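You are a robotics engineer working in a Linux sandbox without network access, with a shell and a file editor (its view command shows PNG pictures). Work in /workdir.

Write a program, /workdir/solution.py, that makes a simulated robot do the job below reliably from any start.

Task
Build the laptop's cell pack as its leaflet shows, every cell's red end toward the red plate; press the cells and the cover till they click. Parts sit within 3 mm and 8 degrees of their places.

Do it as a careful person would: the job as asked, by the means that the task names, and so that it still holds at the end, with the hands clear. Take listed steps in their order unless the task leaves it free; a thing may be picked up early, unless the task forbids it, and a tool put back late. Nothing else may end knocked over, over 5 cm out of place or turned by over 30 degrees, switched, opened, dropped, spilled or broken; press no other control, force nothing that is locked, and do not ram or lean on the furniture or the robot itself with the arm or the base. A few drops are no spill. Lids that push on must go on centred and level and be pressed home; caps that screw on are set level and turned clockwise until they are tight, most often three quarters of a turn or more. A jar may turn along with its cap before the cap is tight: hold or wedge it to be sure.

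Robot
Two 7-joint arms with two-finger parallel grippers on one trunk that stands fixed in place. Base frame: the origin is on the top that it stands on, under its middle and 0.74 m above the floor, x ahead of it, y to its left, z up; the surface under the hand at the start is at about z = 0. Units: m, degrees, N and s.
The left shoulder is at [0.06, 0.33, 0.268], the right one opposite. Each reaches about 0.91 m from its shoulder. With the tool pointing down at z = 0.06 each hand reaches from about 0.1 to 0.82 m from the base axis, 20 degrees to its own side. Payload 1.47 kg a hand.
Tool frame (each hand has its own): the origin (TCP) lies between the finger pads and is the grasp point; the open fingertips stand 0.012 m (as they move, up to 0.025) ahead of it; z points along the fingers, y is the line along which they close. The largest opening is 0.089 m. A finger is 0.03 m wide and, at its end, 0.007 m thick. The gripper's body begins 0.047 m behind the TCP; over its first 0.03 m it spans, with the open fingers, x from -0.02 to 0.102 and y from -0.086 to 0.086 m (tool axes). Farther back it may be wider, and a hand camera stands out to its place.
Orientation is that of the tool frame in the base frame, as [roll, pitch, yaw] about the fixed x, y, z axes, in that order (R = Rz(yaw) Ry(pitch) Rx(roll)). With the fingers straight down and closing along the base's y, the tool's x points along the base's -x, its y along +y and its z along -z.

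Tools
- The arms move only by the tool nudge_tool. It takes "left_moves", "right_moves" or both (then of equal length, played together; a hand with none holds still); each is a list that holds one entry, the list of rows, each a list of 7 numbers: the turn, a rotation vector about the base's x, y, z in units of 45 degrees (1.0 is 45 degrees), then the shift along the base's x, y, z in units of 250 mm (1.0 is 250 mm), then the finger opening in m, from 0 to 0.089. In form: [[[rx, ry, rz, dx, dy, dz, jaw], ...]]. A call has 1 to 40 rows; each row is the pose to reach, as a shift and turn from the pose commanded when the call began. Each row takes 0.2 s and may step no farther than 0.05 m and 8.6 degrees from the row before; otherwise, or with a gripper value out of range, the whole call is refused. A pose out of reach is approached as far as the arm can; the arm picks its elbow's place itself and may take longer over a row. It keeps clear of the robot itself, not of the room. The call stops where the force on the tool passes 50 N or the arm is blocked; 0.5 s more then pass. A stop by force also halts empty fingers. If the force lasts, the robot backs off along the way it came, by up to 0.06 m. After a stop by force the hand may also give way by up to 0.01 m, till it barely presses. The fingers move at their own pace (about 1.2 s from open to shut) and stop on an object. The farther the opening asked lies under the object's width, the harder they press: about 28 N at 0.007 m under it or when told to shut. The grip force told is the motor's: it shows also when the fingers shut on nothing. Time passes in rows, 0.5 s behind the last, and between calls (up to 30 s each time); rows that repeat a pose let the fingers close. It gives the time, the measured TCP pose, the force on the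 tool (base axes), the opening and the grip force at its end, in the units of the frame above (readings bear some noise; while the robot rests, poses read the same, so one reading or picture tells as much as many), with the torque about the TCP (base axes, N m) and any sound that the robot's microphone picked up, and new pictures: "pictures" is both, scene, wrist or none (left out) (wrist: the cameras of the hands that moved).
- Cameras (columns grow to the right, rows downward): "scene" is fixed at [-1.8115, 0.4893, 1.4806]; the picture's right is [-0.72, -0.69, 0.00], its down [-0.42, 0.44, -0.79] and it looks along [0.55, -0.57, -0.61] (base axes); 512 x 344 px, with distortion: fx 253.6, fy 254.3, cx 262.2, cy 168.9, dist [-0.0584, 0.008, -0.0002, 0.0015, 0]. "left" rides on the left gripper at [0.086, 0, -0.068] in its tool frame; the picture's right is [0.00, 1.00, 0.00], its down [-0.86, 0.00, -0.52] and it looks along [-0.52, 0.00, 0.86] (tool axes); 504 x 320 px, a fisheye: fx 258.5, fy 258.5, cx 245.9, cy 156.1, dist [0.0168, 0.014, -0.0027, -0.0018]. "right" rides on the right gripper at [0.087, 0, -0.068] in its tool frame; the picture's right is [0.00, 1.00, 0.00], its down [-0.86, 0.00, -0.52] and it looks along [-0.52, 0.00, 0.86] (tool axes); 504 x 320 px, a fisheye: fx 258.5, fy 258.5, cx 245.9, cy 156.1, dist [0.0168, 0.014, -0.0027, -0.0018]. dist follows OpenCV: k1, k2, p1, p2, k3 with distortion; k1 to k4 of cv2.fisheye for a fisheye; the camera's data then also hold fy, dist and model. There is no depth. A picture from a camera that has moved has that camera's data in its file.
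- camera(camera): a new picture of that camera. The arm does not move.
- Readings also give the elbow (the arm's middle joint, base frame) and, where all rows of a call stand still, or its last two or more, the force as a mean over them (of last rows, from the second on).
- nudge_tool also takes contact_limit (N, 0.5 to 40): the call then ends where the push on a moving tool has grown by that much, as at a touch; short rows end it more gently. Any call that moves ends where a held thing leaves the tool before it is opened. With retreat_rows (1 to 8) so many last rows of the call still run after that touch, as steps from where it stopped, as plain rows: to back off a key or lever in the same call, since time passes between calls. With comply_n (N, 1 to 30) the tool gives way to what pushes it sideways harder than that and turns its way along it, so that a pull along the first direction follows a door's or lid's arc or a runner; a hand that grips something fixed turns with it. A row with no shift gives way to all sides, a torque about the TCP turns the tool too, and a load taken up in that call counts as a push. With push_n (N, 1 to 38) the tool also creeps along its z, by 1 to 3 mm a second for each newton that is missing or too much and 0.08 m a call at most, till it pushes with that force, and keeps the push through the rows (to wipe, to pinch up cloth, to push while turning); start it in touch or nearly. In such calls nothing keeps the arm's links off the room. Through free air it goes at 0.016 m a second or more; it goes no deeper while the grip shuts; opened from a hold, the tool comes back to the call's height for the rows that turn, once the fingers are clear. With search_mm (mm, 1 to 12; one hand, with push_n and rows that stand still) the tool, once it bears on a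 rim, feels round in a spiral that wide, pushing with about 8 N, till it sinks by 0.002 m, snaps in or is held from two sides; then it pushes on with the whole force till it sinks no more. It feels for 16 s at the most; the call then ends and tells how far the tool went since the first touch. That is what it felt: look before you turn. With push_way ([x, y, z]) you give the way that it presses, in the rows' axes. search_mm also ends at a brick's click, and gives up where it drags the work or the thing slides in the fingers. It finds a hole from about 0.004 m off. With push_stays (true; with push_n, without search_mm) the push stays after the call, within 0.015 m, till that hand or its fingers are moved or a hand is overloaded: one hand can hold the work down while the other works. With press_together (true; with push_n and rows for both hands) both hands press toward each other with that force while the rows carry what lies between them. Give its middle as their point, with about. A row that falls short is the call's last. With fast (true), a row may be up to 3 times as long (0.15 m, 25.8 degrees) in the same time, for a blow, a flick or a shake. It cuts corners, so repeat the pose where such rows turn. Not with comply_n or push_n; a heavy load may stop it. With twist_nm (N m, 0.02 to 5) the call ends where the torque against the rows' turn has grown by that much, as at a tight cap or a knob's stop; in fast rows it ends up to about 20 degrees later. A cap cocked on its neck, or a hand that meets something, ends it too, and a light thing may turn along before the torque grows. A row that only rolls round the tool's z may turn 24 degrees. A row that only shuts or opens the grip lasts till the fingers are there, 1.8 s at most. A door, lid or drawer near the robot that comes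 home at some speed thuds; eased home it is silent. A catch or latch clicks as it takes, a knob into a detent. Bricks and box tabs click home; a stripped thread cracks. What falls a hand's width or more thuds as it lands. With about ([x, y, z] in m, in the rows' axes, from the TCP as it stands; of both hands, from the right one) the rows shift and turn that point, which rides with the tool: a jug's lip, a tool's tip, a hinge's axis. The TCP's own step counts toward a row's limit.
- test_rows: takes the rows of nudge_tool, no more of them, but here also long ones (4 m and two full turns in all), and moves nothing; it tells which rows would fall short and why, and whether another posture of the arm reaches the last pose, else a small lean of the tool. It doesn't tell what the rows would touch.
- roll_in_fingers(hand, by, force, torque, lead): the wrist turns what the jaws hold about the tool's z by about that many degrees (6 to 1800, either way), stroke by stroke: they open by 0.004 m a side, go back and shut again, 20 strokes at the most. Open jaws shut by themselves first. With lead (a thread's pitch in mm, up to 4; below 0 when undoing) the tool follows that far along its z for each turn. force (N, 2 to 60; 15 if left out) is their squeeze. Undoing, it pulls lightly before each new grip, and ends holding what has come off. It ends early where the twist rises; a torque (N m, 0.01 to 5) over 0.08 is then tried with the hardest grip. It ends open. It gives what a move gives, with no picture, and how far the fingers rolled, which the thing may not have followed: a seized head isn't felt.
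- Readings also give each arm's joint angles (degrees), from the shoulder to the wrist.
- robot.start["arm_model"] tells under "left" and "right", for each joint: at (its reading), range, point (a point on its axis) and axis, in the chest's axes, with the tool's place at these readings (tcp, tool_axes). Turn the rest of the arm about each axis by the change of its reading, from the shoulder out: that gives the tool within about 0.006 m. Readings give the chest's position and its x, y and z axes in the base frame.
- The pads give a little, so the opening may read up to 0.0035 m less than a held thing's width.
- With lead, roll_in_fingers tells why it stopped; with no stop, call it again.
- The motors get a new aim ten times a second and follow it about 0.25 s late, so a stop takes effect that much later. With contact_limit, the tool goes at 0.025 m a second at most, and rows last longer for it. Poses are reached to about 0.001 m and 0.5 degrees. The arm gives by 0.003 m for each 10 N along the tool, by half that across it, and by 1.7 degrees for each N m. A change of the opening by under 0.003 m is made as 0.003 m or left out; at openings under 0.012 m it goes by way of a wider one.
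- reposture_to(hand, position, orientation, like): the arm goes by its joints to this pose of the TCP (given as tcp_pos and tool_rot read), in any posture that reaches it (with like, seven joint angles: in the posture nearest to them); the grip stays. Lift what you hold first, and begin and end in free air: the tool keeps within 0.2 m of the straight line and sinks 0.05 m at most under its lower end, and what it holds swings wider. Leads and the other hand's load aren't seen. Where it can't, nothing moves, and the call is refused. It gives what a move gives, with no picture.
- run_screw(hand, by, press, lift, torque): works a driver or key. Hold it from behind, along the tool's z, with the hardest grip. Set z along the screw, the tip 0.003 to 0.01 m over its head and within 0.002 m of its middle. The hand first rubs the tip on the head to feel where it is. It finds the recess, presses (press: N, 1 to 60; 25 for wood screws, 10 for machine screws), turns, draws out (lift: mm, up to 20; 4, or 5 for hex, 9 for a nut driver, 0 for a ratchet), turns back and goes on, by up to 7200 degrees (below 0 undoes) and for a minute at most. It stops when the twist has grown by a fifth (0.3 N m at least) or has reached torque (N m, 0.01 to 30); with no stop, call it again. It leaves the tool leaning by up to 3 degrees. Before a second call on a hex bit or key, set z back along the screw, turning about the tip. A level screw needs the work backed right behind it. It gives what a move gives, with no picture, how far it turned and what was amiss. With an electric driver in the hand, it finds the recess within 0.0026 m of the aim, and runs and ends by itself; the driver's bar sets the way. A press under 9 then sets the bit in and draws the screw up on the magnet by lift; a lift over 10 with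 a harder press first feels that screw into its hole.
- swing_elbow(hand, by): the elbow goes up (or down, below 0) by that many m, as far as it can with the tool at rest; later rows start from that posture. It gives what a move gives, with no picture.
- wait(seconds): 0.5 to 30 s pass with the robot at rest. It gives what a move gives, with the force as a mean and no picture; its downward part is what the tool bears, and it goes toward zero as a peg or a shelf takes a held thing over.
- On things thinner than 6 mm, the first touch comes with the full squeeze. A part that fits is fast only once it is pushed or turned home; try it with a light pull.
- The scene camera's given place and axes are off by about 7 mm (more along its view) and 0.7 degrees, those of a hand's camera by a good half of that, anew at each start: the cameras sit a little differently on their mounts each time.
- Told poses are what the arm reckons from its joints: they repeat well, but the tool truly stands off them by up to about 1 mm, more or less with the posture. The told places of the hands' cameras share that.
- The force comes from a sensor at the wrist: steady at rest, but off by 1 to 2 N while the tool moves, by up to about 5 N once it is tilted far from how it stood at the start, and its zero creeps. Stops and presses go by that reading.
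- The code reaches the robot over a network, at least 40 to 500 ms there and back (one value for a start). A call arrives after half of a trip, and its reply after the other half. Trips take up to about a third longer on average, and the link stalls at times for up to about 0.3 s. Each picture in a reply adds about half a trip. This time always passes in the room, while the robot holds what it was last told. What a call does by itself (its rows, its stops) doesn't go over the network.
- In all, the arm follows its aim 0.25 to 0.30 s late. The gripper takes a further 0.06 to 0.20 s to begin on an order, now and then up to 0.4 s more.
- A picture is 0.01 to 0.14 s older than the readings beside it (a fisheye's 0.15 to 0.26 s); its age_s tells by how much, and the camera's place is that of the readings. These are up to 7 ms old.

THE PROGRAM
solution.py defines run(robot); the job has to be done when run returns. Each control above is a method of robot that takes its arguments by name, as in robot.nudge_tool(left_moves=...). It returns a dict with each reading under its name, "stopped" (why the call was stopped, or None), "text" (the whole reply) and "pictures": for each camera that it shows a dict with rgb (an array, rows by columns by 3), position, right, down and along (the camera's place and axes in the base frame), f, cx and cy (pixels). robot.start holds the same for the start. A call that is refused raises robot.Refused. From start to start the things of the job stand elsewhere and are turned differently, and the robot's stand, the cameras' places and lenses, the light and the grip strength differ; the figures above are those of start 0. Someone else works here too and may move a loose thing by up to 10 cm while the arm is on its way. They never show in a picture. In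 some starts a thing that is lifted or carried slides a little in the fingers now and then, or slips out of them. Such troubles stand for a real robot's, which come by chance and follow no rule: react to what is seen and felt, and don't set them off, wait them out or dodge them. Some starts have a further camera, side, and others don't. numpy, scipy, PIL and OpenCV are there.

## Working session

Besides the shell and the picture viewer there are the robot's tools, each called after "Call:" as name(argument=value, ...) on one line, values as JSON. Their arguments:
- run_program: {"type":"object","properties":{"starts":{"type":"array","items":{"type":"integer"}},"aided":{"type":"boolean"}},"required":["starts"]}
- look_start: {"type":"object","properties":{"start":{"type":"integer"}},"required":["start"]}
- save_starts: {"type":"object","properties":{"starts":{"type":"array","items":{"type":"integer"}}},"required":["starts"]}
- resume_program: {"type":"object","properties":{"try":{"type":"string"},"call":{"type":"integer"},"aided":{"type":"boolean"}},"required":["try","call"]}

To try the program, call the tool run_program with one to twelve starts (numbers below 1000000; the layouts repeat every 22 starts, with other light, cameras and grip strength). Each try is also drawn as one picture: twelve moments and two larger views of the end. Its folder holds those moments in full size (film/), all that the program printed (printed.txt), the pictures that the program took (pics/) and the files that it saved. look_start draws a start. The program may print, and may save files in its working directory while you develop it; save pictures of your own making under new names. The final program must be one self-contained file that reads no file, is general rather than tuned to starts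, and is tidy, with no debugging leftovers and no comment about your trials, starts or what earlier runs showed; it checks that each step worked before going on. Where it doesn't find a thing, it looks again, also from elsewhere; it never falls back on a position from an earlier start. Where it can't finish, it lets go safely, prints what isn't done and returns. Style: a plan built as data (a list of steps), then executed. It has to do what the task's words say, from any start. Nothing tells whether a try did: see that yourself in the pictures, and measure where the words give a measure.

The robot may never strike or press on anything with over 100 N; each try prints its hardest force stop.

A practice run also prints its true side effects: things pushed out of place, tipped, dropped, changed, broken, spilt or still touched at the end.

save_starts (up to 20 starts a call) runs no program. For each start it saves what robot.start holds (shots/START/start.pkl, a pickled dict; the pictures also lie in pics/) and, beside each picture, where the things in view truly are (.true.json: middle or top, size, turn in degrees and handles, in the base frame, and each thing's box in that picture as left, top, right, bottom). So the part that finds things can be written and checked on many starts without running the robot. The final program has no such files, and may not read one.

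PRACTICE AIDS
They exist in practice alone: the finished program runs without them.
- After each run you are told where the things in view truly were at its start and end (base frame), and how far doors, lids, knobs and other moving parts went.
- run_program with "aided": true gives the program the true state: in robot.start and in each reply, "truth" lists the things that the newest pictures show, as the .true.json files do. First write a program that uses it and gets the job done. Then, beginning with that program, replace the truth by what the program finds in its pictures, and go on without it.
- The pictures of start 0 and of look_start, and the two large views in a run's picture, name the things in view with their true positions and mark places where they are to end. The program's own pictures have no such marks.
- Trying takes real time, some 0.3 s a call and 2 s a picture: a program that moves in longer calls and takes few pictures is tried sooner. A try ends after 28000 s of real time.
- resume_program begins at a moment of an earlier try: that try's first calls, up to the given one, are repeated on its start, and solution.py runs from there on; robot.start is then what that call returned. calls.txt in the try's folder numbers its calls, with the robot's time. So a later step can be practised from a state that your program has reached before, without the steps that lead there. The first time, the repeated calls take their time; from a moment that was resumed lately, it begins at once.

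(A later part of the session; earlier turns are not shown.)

```bash
cd /workdir && ls && wc -l src/*.py && cat tools/build.sh && cat src/a_geometry.py src/b_arms.py
```

```text
dev
pics
runs
shots
solution.py
src
start0
tmp
tools
  105 src/a_geometry.py
  131 src/b_arms.py
  257 src/d_vision.py
  131 src/e_shapes.py
   49 src/f_finding.py
  352 src/g_motion.py
  331 src/h_bench.py
  492 src/i_job.py
 1848 total
#!/bin/bash
# build.sh [dev]: joins src/*.py into lib.py (for tools) and solution.py
cd /workdir
cat src/*.py > dev/lib.py
if [ "$1" = dev ]; then cat dev/lib.py dev/hook.py $2 > solution.py; elif [ "$1" = final ]; then cp dev/lib.py solution.py; fi
"""Builds the laptop's cell pack: contact plates, guard board, six cells, cover.

Poses are 4 x 4 matrices in the base frame; lengths are in m, angles in degrees, joint angles in radians.
"""
from contextlib import suppress
from copy import copy
from dataclasses import dataclass, field
from functools import cached_property
from itertools import product

import cv2
import numpy as np
from scipy.sparse.csgraph import dijkstra
from scipy.spatial import ConvexHull
from scipy.spatial.transform import Rotation

MM = 1e-3


class Trouble(Exception):
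    """A step did not go as it should; it may be tried again."""


# ---------------------------------------------------------------- geometry

def pose(x=0.0, y=0.0, z=0.0, yaw=0.0, pitch=0.0, roll=0.0):
    matrix = np.eye(4)
    matrix[:3, :3] = turn_z(np.radians(yaw)) @ turn_y(np.radians(pitch)) @ turn_x(np.radians(roll))
    matrix[:3, 3] = x, y, z
    return matrix


def turn_about(axis, angle):
    """Rotation matrices about the x, y or z axis (0, 1, 2) for any array of angles in radians."""
    i, j = (axis + 1) % 3, (axis + 2) % 3
    matrix = np.zeros(np.shape(angle) + (3, 3))
    matrix[..., axis, axis] = 1.0
    matrix[..., i, i] = matrix[..., j, j] = np.cos(angle)
    matrix[..., j, i] = np.sin(angle)
    matrix[..., i, j] = -matrix[..., j, i]
    return matrix


def turn_x(angle):
    return turn_about(0, angle)


def turn_y(angle):
    return turn_about(1, angle)


def turn_z(angle):
    return turn_about(2, angle)


def small_move(step):
    """The pose for three shifts in mm and a rotation vector in degrees."""
    matrix = np.eye(4)
    matrix[:3, :3] = cv2.Rodrigues(np.radians(np.asarray(step[3:], float)))[0]
    matrix[:3, 3] = np.asarray(step[:3]) * MM
    return matrix


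def inverse(matrix):
    return np.linalg.inv(matrix)


def carried(matrix, points):
    return points @ matrix[:3, :3].T + matrix[:3, 3]


def raised(matrix, height):
    return pose(z=height) @ matrix


def heading(matrix):
    return np.degrees(np.arctan2(matrix[1, 0], matrix[0, 0]))


def difference(start, end):
    """The shift and the rotation vector (radians), in base axes, that lead from one pose to another."""
    return end[:3, 3] - start[:3, 3], Rotation.from_matrix(end[:3, :3] @ start[:3, :3].T).as_rotvec()


def distance(first, second):
    return np.linalg.norm(first[:3, 3] - second[:3, 3])


def in_line(first, second, within=0.012):
    """Whether two poses are turned alike, and one is about above the other."""
    shift, turn = difference(first, second)
    return np.linalg.norm(shift[:2]) < within and np.linalg.norm(turn) < 0.15


def unit(vectors):
    return vectors / np.maximum(np.linalg.norm(vectors, axis=-1, keepdims=True), 1e-12)


def box(xs, ys, zs):
    """The corners of a box whose bounds are given in mm."""
    return np.array(list(product(xs, ys, zs)), float) * MM


DOWN = pose(pitch=180)


# ---------------------------------------------------------------- the arms' model

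SIDES = {'left': 1.0, 'right': -1.0}
UPPER_ARM = np.array([0.0525, 0.0, 0.293])
FOREARM = np.array([-0.0775, 0.0, 0.3425])
HAND = np.array([-0.076, 0.0, 0.2468])
FLANGE = np.diag([-1.0, -1.0, 1.0])
LIMITS = np.radians([[-175, 175], [-116, 118], [-175, 175], [-3, 181], [-175, 175], [-95, 178], [-175, 175]])
FULL_GAP = 0.089

# Balls that cover the right arm, mirrored for the left: link (0 to 4, 5 is the tool), middle, radius.
ARM_BALLS = np.array([
    (0, 0, 0.075, 0, 0.06), (0, 0, 0.075, 0.06, 0.055), (0, 0, 0.035, 0.12, 0.058), (0, 0, 0, 0.17, 0.05),
    (1, 0, 0, 0.22, 0.05), (1, 0.02, -0.005, 0.27, 0.055), (1, 0.0525, 0, 0.3, 0.056),
    (2, 0, -0.075, -0.005, 0.06), (2, -0.045, -0.07, 0.045, 0.058), (2, -0.07, -0.035, 0.1, 0.055),
    (2, -0.0775, 0, 0.15, 0.046), (2, -0.0775, 0, 0.2, 0.044),
    (3, 0, -0.02, -0.095, 0.048), (3, 0, -0.05, -0.05, 0.04), (3, 0, -0.055, 0, 0.044),
    (4, 0, 0, 0, 0.052), (4, -0.04, 0, 0, 0.05), (4, -0.076, 0, -0.015, 0.046), (4, -0.076, 0, 0.045, 0.044),
    (5, 0, 0, -0.145, 0.042), (5, 0, 0.015, -0.11, 0.038), (5, 0, -0.015, -0.11, 0.038),
    (5, 0, 0.018, -0.075, 0.035), (5, 0, -0.018, -0.075, 0.035),
    (5, 0.088, 0, -0.082, 0.028), (5, 0.058, 0, -0.115, 0.026), (5, -0.04, 0, -0.1, 0.024)])
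SHOULDER_BALLS, FIRST_FOREARM_BALL, FIRST_WRIST_BALL = 4, 7, 12


def shoulder(side):
    return np.array([0.06, 0.33 * SIDES[side], 0.268])


def joint_signs(side):
    return np.where(np.arange(7) % 2, 1.0, -SIDES[side])


def fingertip(gap):
    """How far the fingertips stand ahead of the TCP."""
    return np.interp(gap, [0.02, 0.04, 0.06, 0.075, FULL_GAP], [0.0245, 0.0236, 0.0205, 0.0175, 0.0135])


def links(side, joints):
    """Origins and axes of the five outer links and of the tool, for any array of postures."""
    q = np.moveaxis(joints * joint_signs(side), -1, 0)
    axes = [turn_z(q[0]) @ turn_y(q[1])]
    for k in range(2, 7):
        axes.append(axes[-1] @ (turn_y(q[k]) if k % 2 else turn_z(q[k])))
    axes[5] = axes[5] @ FLANGE
    elbow = shoulder(side) + axes[1] @ UPPER_ARM
    wrist = elbow + axes[2] @ FOREARM
    root = np.broadcast_to(shoulder(side), elbow.shape)
    return np.stack([root, root, elbow, wrist, wrist, wrist + axes[4] @ HAND], -2), np.stack(axes, -3)


def tool_pose(side, joints):
    origins, axes = links(side, joints)
    matrix = np.eye(4)
    matrix[:3, :3], matrix[:3, 3] = axes[5], origins[5]
    return matrix


def jacobian(side, joints):
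    """The tool's motion for each joint's; its turns are weighted as at a lever of 0.25 m."""
    origins, axes = links(side, joints)
    upright = np.broadcast_to([0.0, 0.0, 1.0], origins[..., 0, :].shape)
    turns = np.stack([upright] + [axes[..., k, :, 1 + k % 2] for k in range(6)], -2) * joint_signs(side)[:, None]
    levers = origins[..., 5:, :] - origins[..., [0, 0, 1, 2, 3, 4, 5], :]
    return np.swapaxes(np.concatenate([np.cross(turns, levers), 0.25 * turns], -1), -1, -2)


def postures(side, tool):
    """All postures that put the tool at this pose, in small steps of the last joint."""
    q7 = np.radians(np.arange(-174.0, 174.1, 2.0))
    wrist_axes = tool[:3, :3] @ FLANGE @ turn_z(-q7)
    reach = tool[:3, 3] - wrist_axes @ HAND - shoulder(side)
    upper, fore = np.linalg.norm(UPPER_ARM), np.linalg.norm(FOREARM)
    found = []
    with np.errstate(invalid='ignore', divide='ignore'):
        bend = np.arccos(((reach ** 2).sum(1) - upper ** 2 - fore ** 2) / (2 * upper * fore))
        q4 = np.arctan2(UPPER_ARM[0], UPPER_ARM[2]) - np.arctan2(FOREARM[0], FOREARM[2]) + bend
        in_forearm = turn_y(-q4) @ UPPER_ARM + FOREARM
        in_wrist = np.einsum('nij,ni->nj', wrist_axes, reach)
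        spread = np.arccos(in_forearm[:, 2] / np.hypot(in_wrist[:, 0], in_wrist[:, 2]))
        for wrist_way, lean in product((1, -1), (1, -1)):
            q6 = (np.arctan2(-in_wrist[:, 0], in_wrist[:, 2]) + wrist_way * spread + np.pi) % (2 * np.pi) - np.pi
            between = np.einsum('nij,nj->ni', turn_y(q6), in_wrist) / in_forearm[:, :1]
            q5 = np.arctan2(-between[:, 1], between[:, 0])
            axes = wrist_axes @ turn_y(-q6) @ turn_z(-q5) @ turn_y(-q4)
            q1 = np.arctan2(lean * axes[:, 1, 2], lean * axes[:, 0, 2])
            q3 = np.arctan2(lean * axes[:, 2, 1], -lean * axes[:, 2, 0])
            found.append(np.stack([q1, lean * np.arccos(axes[:, 2, 2]), q3, q4, q5, q6, q7], 1))
        joints = np.vstack(found) * joint_signs(side)
        return joints[limit_margin(joints) > 0]


def limit_margin(joints):
    return np.degrees(np.minimum(joints - LIMITS[:, 0], LIMITS[:, 1] - joints).min(-1))


def follow(side, joints, shift):
    """The postures that these pass through when the tool is shifted in a straight line with the least motion."""
    count = int(np.ceil(np.linalg.norm(shift) / 0.015)) or 1
    step = np.r_[shift, 0, 0, 0] / count
    way = [joints]
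    for _ in range(count):
        halfway = way[-1] + 0.5 * np.linalg.pinv(jacobian(side, way[-1])) @ step
        way.append(way[-1] + np.linalg.pinv(jacobian(side, halfway)) @ step)
    return np.stack(way, -2)


def arm_balls(side, joints, gap=FULL_GAP, load=()):
    """Middles and radii of the balls that cover an arm, its fingers and its load (balls in the tool's frame)."""
    tip, knuckle = fingertip(gap), 0.033 + 0.39 * gap
    extra = [ball for way in (1, -1) for ball in ((0, way * knuckle, tip - 0.072, 0.028),
                                                  (0, way * (gap / 2 + 0.008), tip - 0.042, 0.018),
                                                  (0, way * gap / 2, tip - 0.016, 0.016))]
    table = np.vstack([ARM_BALLS, np.insert(np.array(extra + list(load)), 0, 5, axis=1)])
    link = table[:, 0].astype(int)
    table[link < 5, 2] *= -SIDES[side]
    origins, axes = links(side, joints)
    return origins[..., link, :] + np.einsum('...bij,bj->...bi', axes[..., link, :, :], table[:, 1:4]), table[:, 4]


def ball_gaps(first, first_radii, second, second_radii):
    """For each of the first balls, the gap to the nearest of the second."""
    apart = np.linalg.norm(first[..., :, None, :] - second[..., None, :, :], axis=-1)
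    return (apart - second_radii).min(-1) - first_radii


def post_gaps(middles, radii, post):
    x, y, top, radius = post
    beside, above = np.hypot(middles[..., 0] - x, middles[..., 1] - y) - radius, middles[..., 2] - top
    return np.where(above > 0, np.hypot(np.maximum(beside, 0), above), beside) - radii
```

```bash
cd /workdir && cat src/d_vision.py src/e_shapes.py
```

```text
# ---------------------------------------------------------------- pictures

TABLE_COLOUR = np.array([48.0, 90.0, 90.0], np.float32)
CAMERA_MOUNT = pose(0.0865, 0, -0.0685, pitch=-31.13) @ pose(yaw=90)

# For each paint: the mix of red, green and blue in which it stands out, and the least step that counts as an edge.
PAINTS = {'green': ((0, 1, -1), 10), 'red': ((1, -1.2, 0), 18), 'pink': ((1, -1, 0), 18),
          'white': ((0.1, 0.5, 0.4), 22), 'black': ((-0.33, -0.33, -0.33), 14), 'case': ((0.75, -0.5, -0.5), 7)}


def ramp(values, low, high):
    return np.clip((values - low) / (high - low), 0, 1)


def sample(image, pixels):
    pixels = pixels.astype(np.float32)
    return cv2.remap(image, pixels[..., 0], pixels[..., 1], cv2.INTER_LINEAR, borderMode=cv2.BORDER_REPLICATE)


class View:
    """A picture of a hand's camera, its colours balanced by the table's."""

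    def __init__(self, picture, tool, mount, covers=(), load=()):
        self.tool, self.mount = tool, mount
        self.covers, self.load = list(covers), list(load)
        self.focal = np.array([picture['f'], picture['fy']])
        self.centre = np.array([picture['cx'], picture['cy']])
        self.lens = np.r_[1.0, picture['dist']]
        rgb = picture['rgb'].astype(np.float32)
        red, green, blue = cv2.split(cv2.GaussianBlur(rgb, (0, 0), 1.5))
        table = (green > 1.3 * red) & (blue > 1.25 * red) & (blue > 0.8 * green) & (green > 25)
        self.rgb = rgb * (TABLE_COLOUR / np.median(rgb[table], 0) if table.sum() > 500 else 1.0)
        self.size = np.array(rgb.shape[1::-1])

    @property
    def camera(self):
        return self.tool @ self.mount

    def pixels(self, points, camera=None):
        seen = carried(inverse(self.camera if camera is None else camera), points)
        off_axis = np.maximum(np.hypot(seen[..., 0], seen[..., 1]), 1e-9)
        angle = np.minimum(np.arctan2(off_axis, seen[..., 2]), 1.45)
        scale = angle * np.polyval(self.lens[::-1], angle ** 2) / off_axis
        return self.centre + self.focal * seen[..., :2] * scale[..., None]

    def shows(self, points, border=6):
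        """Which points lie in the picture with nothing of the robot in front of them."""
        pixels = self.pixels(points)
        shown = ((pixels > border) & (pixels < self.size - border)).all(-1)
        shown &= np.linalg.norm(pixels - self.centre, axis=-1) < 0.55 * self.size[0]
        for shape, place in self.covers + self.load:
            shown[shown] = ~shape.hides(place, self.camera[:3, 3], points[shown])
        return shown

    def share(self, colour, points):
        """How much of a colour the picture has at these points; not a number where too few are seen."""
        shown = self.shows(points)
        if shown.mean() < 0.4:
            return np.nan
        return sample(self.classes[colour], self.pixels(points[shown])[None]).mean()

    def lightness(self, points):
        return sample(self.paint('white'), self.pixels(points)[None]).mean()

    def paint(self, name):
        return self.rgb @ np.float32(PAINTS[name][0])

    @cached_property
    def classes(self):
        """How much each pixel looks like each of the job's colours, from 0 to 1."""
        red, green, blue = cv2.split(np.log(cv2.GaussianBlur(self.rgb, (0, 0), 0.7) + 3))
        warm, cold, light = red - green, blue - green, green - np.log(TABLE_COLOUR[1])
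        grey = ramp(abs(warm), 0.32, 0.18) * ramp(abs(cold + 0.04), 0.3, 0.2)
        return {'table': ramp(warm, -0.25, -0.42) * ramp(cold, -0.28, -0.16),
                'green': ramp(warm, -0.15, -0.4) * ramp(cold, -0.16, -0.3),
                'red': ramp(warm - cold, 0.35, 0.6) * ramp(warm, 0.15, 0.4),
                'pink': ramp(warm, 0.15, 0.28) * ramp(warm - cold, 0.6, 0.45) * ramp(cold, -0.08, 0.0),
                'white': grey * ramp(light, 0.15, 0.45),
                'dark': ramp(warm, -0.42, -0.25) * ramp(light, 0.0, -0.35)}


# ---------------------------------------------------------------- shapes, and fitting them to pictures

class Solid:
    """A convex body. With a paint, its outline is looked for; without one, it only hides what lies behind it."""

    def __init__(self, corners, paint=None, spacing=2.5 * MM):
        hull = ConvexHull(corners)
        self.corners, self.paint, self.spacing, self.faces = corners, paint, spacing, hull.equations
        self.planes = np.unique(hull.equations.round(9), axis=0)
        points, directions, faces = [], [], []
        for face, k in product(range(len(hull.simplices)) if paint else (), range(3)):
            other = hull.neighbors[face, k]
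            if face < other and not np.allclose(self.faces[face], self.faces[other], atol=1e-7):
                start, end = corners[np.delete(hull.simplices[face], k)]
                length = np.linalg.norm(end - start)
                count = int(np.ceil(length / spacing)) if length > 0.3 * MM else 0
                for share in (np.arange(count) + 0.5) / max(count, 1):
                    points.append(start + share * (end - start))
                    directions.append((end - start) / length)
                    faces.append((face, other))
        self.points, self.directions, self.sides = np.array(points), np.array(directions), np.array(faces)

    def outline(self, eye):
        """Points on the outline as seen from the eye, the outline's direction there and the way out of it."""
        facing = (self.faces[:, :3] @ eye + self.faces[:, 3] > 0)[self.sides]
        on = facing[:, 0] != facing[:, 1]
        outward = unit(np.cross(self.directions[on], self.points[on] - eye))
        outward *= np.sign(((self.points[on] - self.corners.mean(0)) * outward).sum(1, keepdims=True))
        return self.points[on], self.directions[on], outward

    def gaps(self, points):
        return (points @ self.planes[:, :3].T + self.planes[:, 3]).max(-1)

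    def moved(self, place):
        return Solid(carried(place, self.corners), self.paint, self.spacing)

    def hides(self, eye, points, grown=0.0):
        at_eye = self.planes[:, :3] @ eye + self.planes[:, 3] - grown
        at_points = points @ self.planes[:, :3].T + self.planes[:, 3] - grown
        with np.errstate(divide='ignore', invalid='ignore'):
            crossing = at_eye / (at_eye - at_points)
        enters = np.where((at_eye > 0) & (at_points <= 0), crossing, 0.0).max(-1)
        leaves = np.where((at_eye <= 0) & (at_points > 0), crossing, 1.0).min(-1)
        return (enters < leaves) & ~((at_eye > 0) & (at_points > 0)).any(-1)


class Shape:
    """Solids that move as one. The shell's case is open at the top, and does not hide what lies in it."""

    def __init__(self, *solids, margin=1.2 * MM):
        self.solids, self.margin = solids, margin

    def hides(self, place, eye, points):
        eye, points = carried(inverse(place), eye), carried(inverse(place), points)
        return np.any([solid.hides(eye, points, self.margin) for solid in self.solids], 0)

    def outline(self, eye):
        found = []
        for solid in (solid for solid in self.solids if solid.paint):
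            points, directions, outward = solid.outline(eye)
            toward, beside = unit(eye - points), points + 0.6 * MM * outward
            clear = np.ones(len(points), bool)
            for other in self.solids:
                if other is not solid and (other.paint != 'case' or solid.paint == 'case'):
                    clear &= ~other.hides(eye, points + 0.3 * MM * toward, -0.05 * MM)
                    if other.paint is None:
                        clear &= ~other.hides(eye, beside + 0.3 * MM * toward, 0.1 * MM)
                    elif other.paint == solid.paint:
                        clear &= ~other.hides(eye, 2 * beside - eye, 0.1 * MM)
            found.append((points[clear], directions[clear], outward[clear], np.full(clear.sum(), solid.paint)))
        return [np.concatenate(column) for column in zip(*found)]


@dataclass
class Edges:
    """Outline points of a shape, and the edges that a picture has across them."""
    view: View
    points: np.ndarray
    normals: np.ndarray
    found: np.ndarray
    clear: np.ndarray

    def misses(self, place, camera=None):
        return ((self.view.pixels(carried(place, self.points), camera) - self.found) * self.normals).sum(1)


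def find_edges(view, shape, place, reach, covers=()):
    """Looks for edges of the right paint within so many pixels of the shape's outline."""
    eye = view.camera[:3, 3]
    points, directions, outward, paints = shape.outline(carried(inverse(place), eye))
    shown = view.shows(carried(place, points))
    for cover, cover_place in covers:
        shown &= ~cover.hides(cover_place, eye, carried(place, points))
    points, directions, outward, paints = points[shown], directions[shown], outward[shown], paints[shown]
    pixels = view.pixels(carried(place, points))
    if not len(points):
        return Edges(view, points, pixels, pixels, shown[shown])
    along = unit(view.pixels(carried(place, points + MM * directions)) - pixels)
    normals = along[:, ::-1] * [1, -1]
    normals *= np.sign(((view.pixels(carried(place, points + MM * outward)) - pixels) * normals).sum(1))[:, None]
    offsets = np.arange(-reach - 1.5, reach + 1.6, 0.5)
    across = pixels[:, None] + offsets[:, None] * normals[:, None]
    steps = np.zeros((len(points), len(offsets) - 4))
    for paint in set(paints):
        mine = paints == paint
        image = view.paint(paint)
        profile = sum(sample(image, across[mine] + k * along[mine, None]) for k in (-1.2, 0, 1.2)) / 3
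        steps[mine] = (profile[:, :-4] + profile[:, 1:-3] - profile[:, 3:-1] - profile[:, 4:]) / PAINTS[paint][1]
    offsets = offsets[2:-2]
    peaks = (steps[:, 1:-1] >= steps[:, :-2]) & (steps[:, 1:-1] > steps[:, 2:])
    best = (peaks * np.maximum(steps[:, 1:-1], 0) / (1 + (offsets[1:-1] / reach) ** 2)).argmax(1) + 1
    rows = np.arange(len(points))
    before, peak, after = (steps[rows, best + k] for k in (-1, 0, 1))
    offset = offsets[best] + 0.25 * np.clip((after - before) / np.maximum(2 * peak - before - after, 1e-6), -1, 1)
    return Edges(view, points, normals, pixels + offset[:, None] * normals, peaks[rows, best - 1] & (peak > 1))


def solve(misses, start, slack, scale):
    """Robust least squares. The unknowns are expected within their slack of zero; scale is an ordinary miss."""
    values, free = np.array(start, float), np.flatnonzero(slack)
    firmness = 1 / np.asarray(slack, float)[free] ** 2
    missed = misses(values)
    slopes = np.stack([(misses(values + 0.01 * np.eye(len(values))[k]) - missed) / 0.01 for k in free], 1)
    step = np.zeros(len(free))
    for _ in range(6):
        weights = 1 / (1 + ((missed + slopes @ step) / scale) ** 2) ** 2 / max(1.0, scale) ** 2
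        normal = slopes.T @ (slopes * weights[:, None]) + np.diag(firmness)
        step = -np.linalg.solve(normal, slopes.T @ (weights * missed) + firmness * values[free])
    values[free] += step
    spread = np.zeros(len(values))
    spread[free] = np.sqrt(np.diag(np.linalg.inv(normal)))
    return values, spread


@dataclass
class Fit:
    place: np.ndarray
    match: float
    count: int
    spread: np.ndarray


def fit(views, shape, guess, slack, reaches=(8, 4, 2, 2), covers=()):
    """Moves a shape from the guess till its outline lies on the pictures' edges. The slack is in mm and degrees."""
    values, slack = np.zeros(7), np.r_[slack, 0.3]
    for reach in reaches:
        edges = [find_edges(view, shape, guess @ small_move(values[:6]), reach, covers) for view in views]

        def misses(trial):
            place = guess @ small_move(trial[:6])
            return np.concatenate([each.misses(place)[each.clear] for each in edges]) + trial[6]

        values, spread = solve(misses, values, slack, 0.5 * reach)
    count = sum(len(each.points) for each in edges)
    return Fit(guess @ small_move(values[:6]), (abs(misses(values)) < 1.0).sum() / max(count, 25), count, spread[:6])


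def adjust_mount(views, shape, places, anchor):
    """The camera's true mount, from pictures of one thing whose place in each is known roughly; and the worst match."""
    mount, values = views[0].mount, np.zeros(13)
    slack = [4, 4, 4, 0.8, 0.8, 0.8, 20, 20, 0, 0, 0, 10, 0.3]
    for scale in (8, 2, 1, 1, 1):
        edges = [find_edges(view, shape, place, 2) for view, place in zip(views, places)]

        def misses(trial):
            moved, place = mount @ small_move(trial[:6]), anchor @ small_move(trial[6:12])
            return [each.misses(place, each.view.tool @ moved)[each.clear] + trial[12] for each in edges]

        values, _ = solve(lambda trial: np.concatenate(misses(trial)), values, slack, scale)
        if scale == 1:
            to_seen = mount @ inverse(mount @ small_move(values[:6]))
            places = [view.tool @ to_seen @ inverse(view.tool) @ anchor @ small_move(values[6:12]) for view in views]
    matches = [(abs(missed) < 1).sum() / max(len(each.points), 25) for missed, each in zip(misses(values), edges)]
    return mount @ small_move(values[:6]), anchor @ small_move(values[6:12]), min(matches)


def disc(x, radius):
    """A ring of corners about the x axis; in mm."""
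    angles = np.arange(24) * np.pi / 12
    return np.stack([np.full(24, x), radius * np.cos(angles), radius * np.sin(angles)], 1) * MM


def slab(half_length, half_width, zs, corner):
    """The corners of a flat box with cut-off upright edges; in mm."""
    return np.vstack([box((-half_length, half_length), (corner - half_width, half_width - corner), zs),
                      box((corner - half_length, half_length - corner), (-half_width, half_width), zs)])


def hand_shape(gap):
    """What the fingers and the gripper's body hide, in the tool's frame."""
    tip, half = fingertip(gap) / MM, gap / MM / 2
    solids = [Solid(box((-36, 36), (-50, 50), (-60, -49)))]
    for way in (1, -1):
        solids += [Solid(box((-15, 15), (way * half, way * (half + 7)), (tip - 14, tip))),
                   Solid(box((-15, 15), (way * half, way * (half + 12)), (tip - 45, tip - 13))),
                   Solid(np.vstack([box((-15, 15), (way * (half + 1), way * (half + 15)), (tip - 46, tip - 38)),
                                    box((-15, 15), (way * (half + 1), way * (half + 48)), (tip - 76, tip - 68))]))]
    return Shape(*solids)


# ---------------------------------------------------------------- the things on the table

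@dataclass(eq=False)
class Kind:
    """A kind of thing, its length along x. The pattern lists (colour, is it there, xs, ys) as seen from above at
    the level; size and pattern are in mm. A fit that matches as well as trusted is not questioned."""
    name: str
    size: tuple
    shape: Shape
    height: float = 0.0
    pattern: tuple = ()
    level: float = 0.0
    yaws: range = range(0)
    trusted: float = 0.62

    @cached_property
    def hull(self):
        return Solid(np.vstack([solid.corners for solid in self.shape.solids]))

    def balls(self, place):
        radius = np.hypot(*sorted(self.size)[:2]) / 2 * MM if self is not COVER else 0.016
        reach = np.maximum(np.array(self.size[:2]) / 2 * MM - 0.7 * radius, 0)
        spots = [np.linspace(-each, each, 1 + int(np.ceil(each / radius))) for each in reach]
        return tuple((*middle, radius) for middle in carried(place, np.array(list(product(*spots, [0.0])))))


@dataclass(eq=False)
class Part:
    """A thing on the table, or in a rack or the shell: its pose is then kept in that base's frame."""
    kind: Kind
    local: np.ndarray
    base: 'Part' = None
    failures: list = field(default_factory=list)

    @property
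    def place(self):
        return self.base.place @ self.local if self.base else self.local

    @place.setter
    def place(self, place):
        self.local = inverse(self.base.place) @ place if self.base else place

    def gaps(self, points):
        return self.kind.hull.gaps(carried(inverse(self.place), points))


def rim(colour, length, width, beyond):
    """Pattern rows that ask for another colour beyond each side of a rectangle."""
    along, across = np.linspace(-0.4, 0.4, 4) * length, (-width / 4, width / 4)
    return tuple(row for way in (1, -1) for row in ((colour, False, along, (way * (width / 2 + beyond),)),
                                                    (colour, False, (way * (length / 2 + beyond),), across)))


def shell_solids():
    solids = [Solid(slab(108.3, 28.95, (0, 4.7), 1), 'case', 4 * MM),
              Solid(box((-106.7, 106.7), (-26.8, 26.8), (4.6, 11.5)), 'case', 4 * MM)]
    solids += [Solid(box((-101.5, 101.5), (y - 1.2, y + 1.2), (2, 11))) for y in (20.2, -2, -24.2)]
    solids += [Solid(box((-106, 106), (y - 0.6, y + 0.6), (2, 11.4))) for y in (-26, 26)]
    solids += [Solid(box((x - 0.7, x + 0.7), (-26.7, 26.7), (2, 11.4))) for x in (-106, 106)]
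    return solids


def mark_solids():
    """The red squares with a white plus on the shell's floor."""
    solids = []
    for x, y in product((-51, 18, 87), (-11.9, 10.3)):
        middle = np.array([x, y, 2.2]) * MM
        solids += [Solid(middle + box((-5.4, 5.4), (-5.7, 5.7), (-0.03, -0.02)), 'red'),
                   Solid(middle + box((-4, 4), (-0.96, 0.96), (-0.01, 0)), 'white', 1.5 * MM),
                   Solid(middle + box((-0.96, 0.96), (-4, 4), (-0.01, 0)), 'white', 1.5 * MM)]
    return solids


SHELL = Kind('shell', (218, 58, 12), Shape(*shell_solids()), level=8, yaws=range(0, 180, 4),
             pattern=(('dark', True, range(-100, 101, 25), (-24, 24)), ('table', False, (-102, 102), (-20, 0, 20)),
                      ('white', False, (-48, -16, 0, 16, 48), (-13, 13)), *rim('dark', 218, 58, 9)))
COVER = Kind('cover', (218, 58, 20), Shape(Solid(box((-109, 109), (-29, 29), (-10, 9.9))),
                                           Solid(box((-52.6, 52.6), (-19.2, 19.2), (10, 10.05)), 'white', 1.5 * MM)),
             10 * MM, level=18, yaws=range(0, 180, 4), trusted=0.9,
             pattern=(('dark', True, (-100, -80, -62), (-22, 0, 22)), ('dark', True, (62, 80, 100), (-22, 0, 22)),
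                      ('white', True, (-48, -25, 0, 25, 48), (-14, 14)), *rim('white', 218, 58, 8)))
CELL = Kind('cell', (65, 18.4, 18.4),
            Shape(Solid(np.vstack([disc(-32.5, 8.8), disc(-32.1, 9.2), disc(21.9, 9.2)]), 'green'),
                  Solid(np.vstack([disc(21.9, 9.2), disc(32.1, 9.2), disc(32.5, 8.8)]), 'red')),
            9.2 * MM, level=10, yaws=range(0, 360, 10), trusted=0.8,
            pattern=(('green', True, (-26, -16, -6), (-4, 4)), ('green', True, (4, 14), (-4, 4)),
                     ('red', True, (27,), (-3, 3)), ('green', False, (-20, 0, 15), (-16, 16)),
                     ('green', False, (-44, 30), (0,)), ('white', False, (-20, 0, 20), (-16, 16))))
PLATES = {paint: Kind(f'{paint} plate', (47, 2.8, 17.6),
                      Shape(Solid(box((-23.45, 23.45), (-1.35, 1.35), (-8.8, 8.8)), paint, 1.5 * MM)), 8.8 * MM)
          for paint in ('red', 'black', 'white')}
BOARD = Kind('guard board', (96, 2, 18), Shape(Solid(box((-48, 48), (-0.9, 0.9), (-9, 9)), 'green', 2 * MM)), 9 * MM)
PLATE_RACK = Kind('plate rack', (150, 60, 4), Shape(Solid(slab(75, 30, (0, 4), 3.5), 'pink', 4 * MM)),
                  level=4, yaws=range(0, 180, 5),
                  pattern=(('pink', True, (-70, -40, 0, 40, 70), (-25, 25)), ('table', False, (-70, 0, 70), (-25, 25)),
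                           *rim('pink', 150, 60, 6)))
BOARD_RACK = Kind('board rack', (120, 44, 4), Shape(Solid(slab(60, 22.2, (0, 4), 3.5), 'pink', 4 * MM)),
                  level=4, yaws=range(0, 180, 5),
                  pattern=(('pink', True, (-55, -28, 0, 28, 55), (-17, 17)), ('table', False, (-55, 0, 55), (-17, 17)),
                           *rim('pink', 120, 44, 6)))
STAND = Kind('stand', (420, 193, 265),
             Shape(Solid(np.vstack([box((-212, 212), (0, 195), (-50, 0)), box((-212, 212), (135, 140), (265,))]))),
             yaws=range(-130, -49, 2),
             pattern=(('white', True, range(-200, 201, 40), (8,)), ('table', True, range(-200, 201, 40), (-6,)),
                      ('table', True, (-225, 225), (0,)), ('white', True, (-198, 198), (10,))))
```

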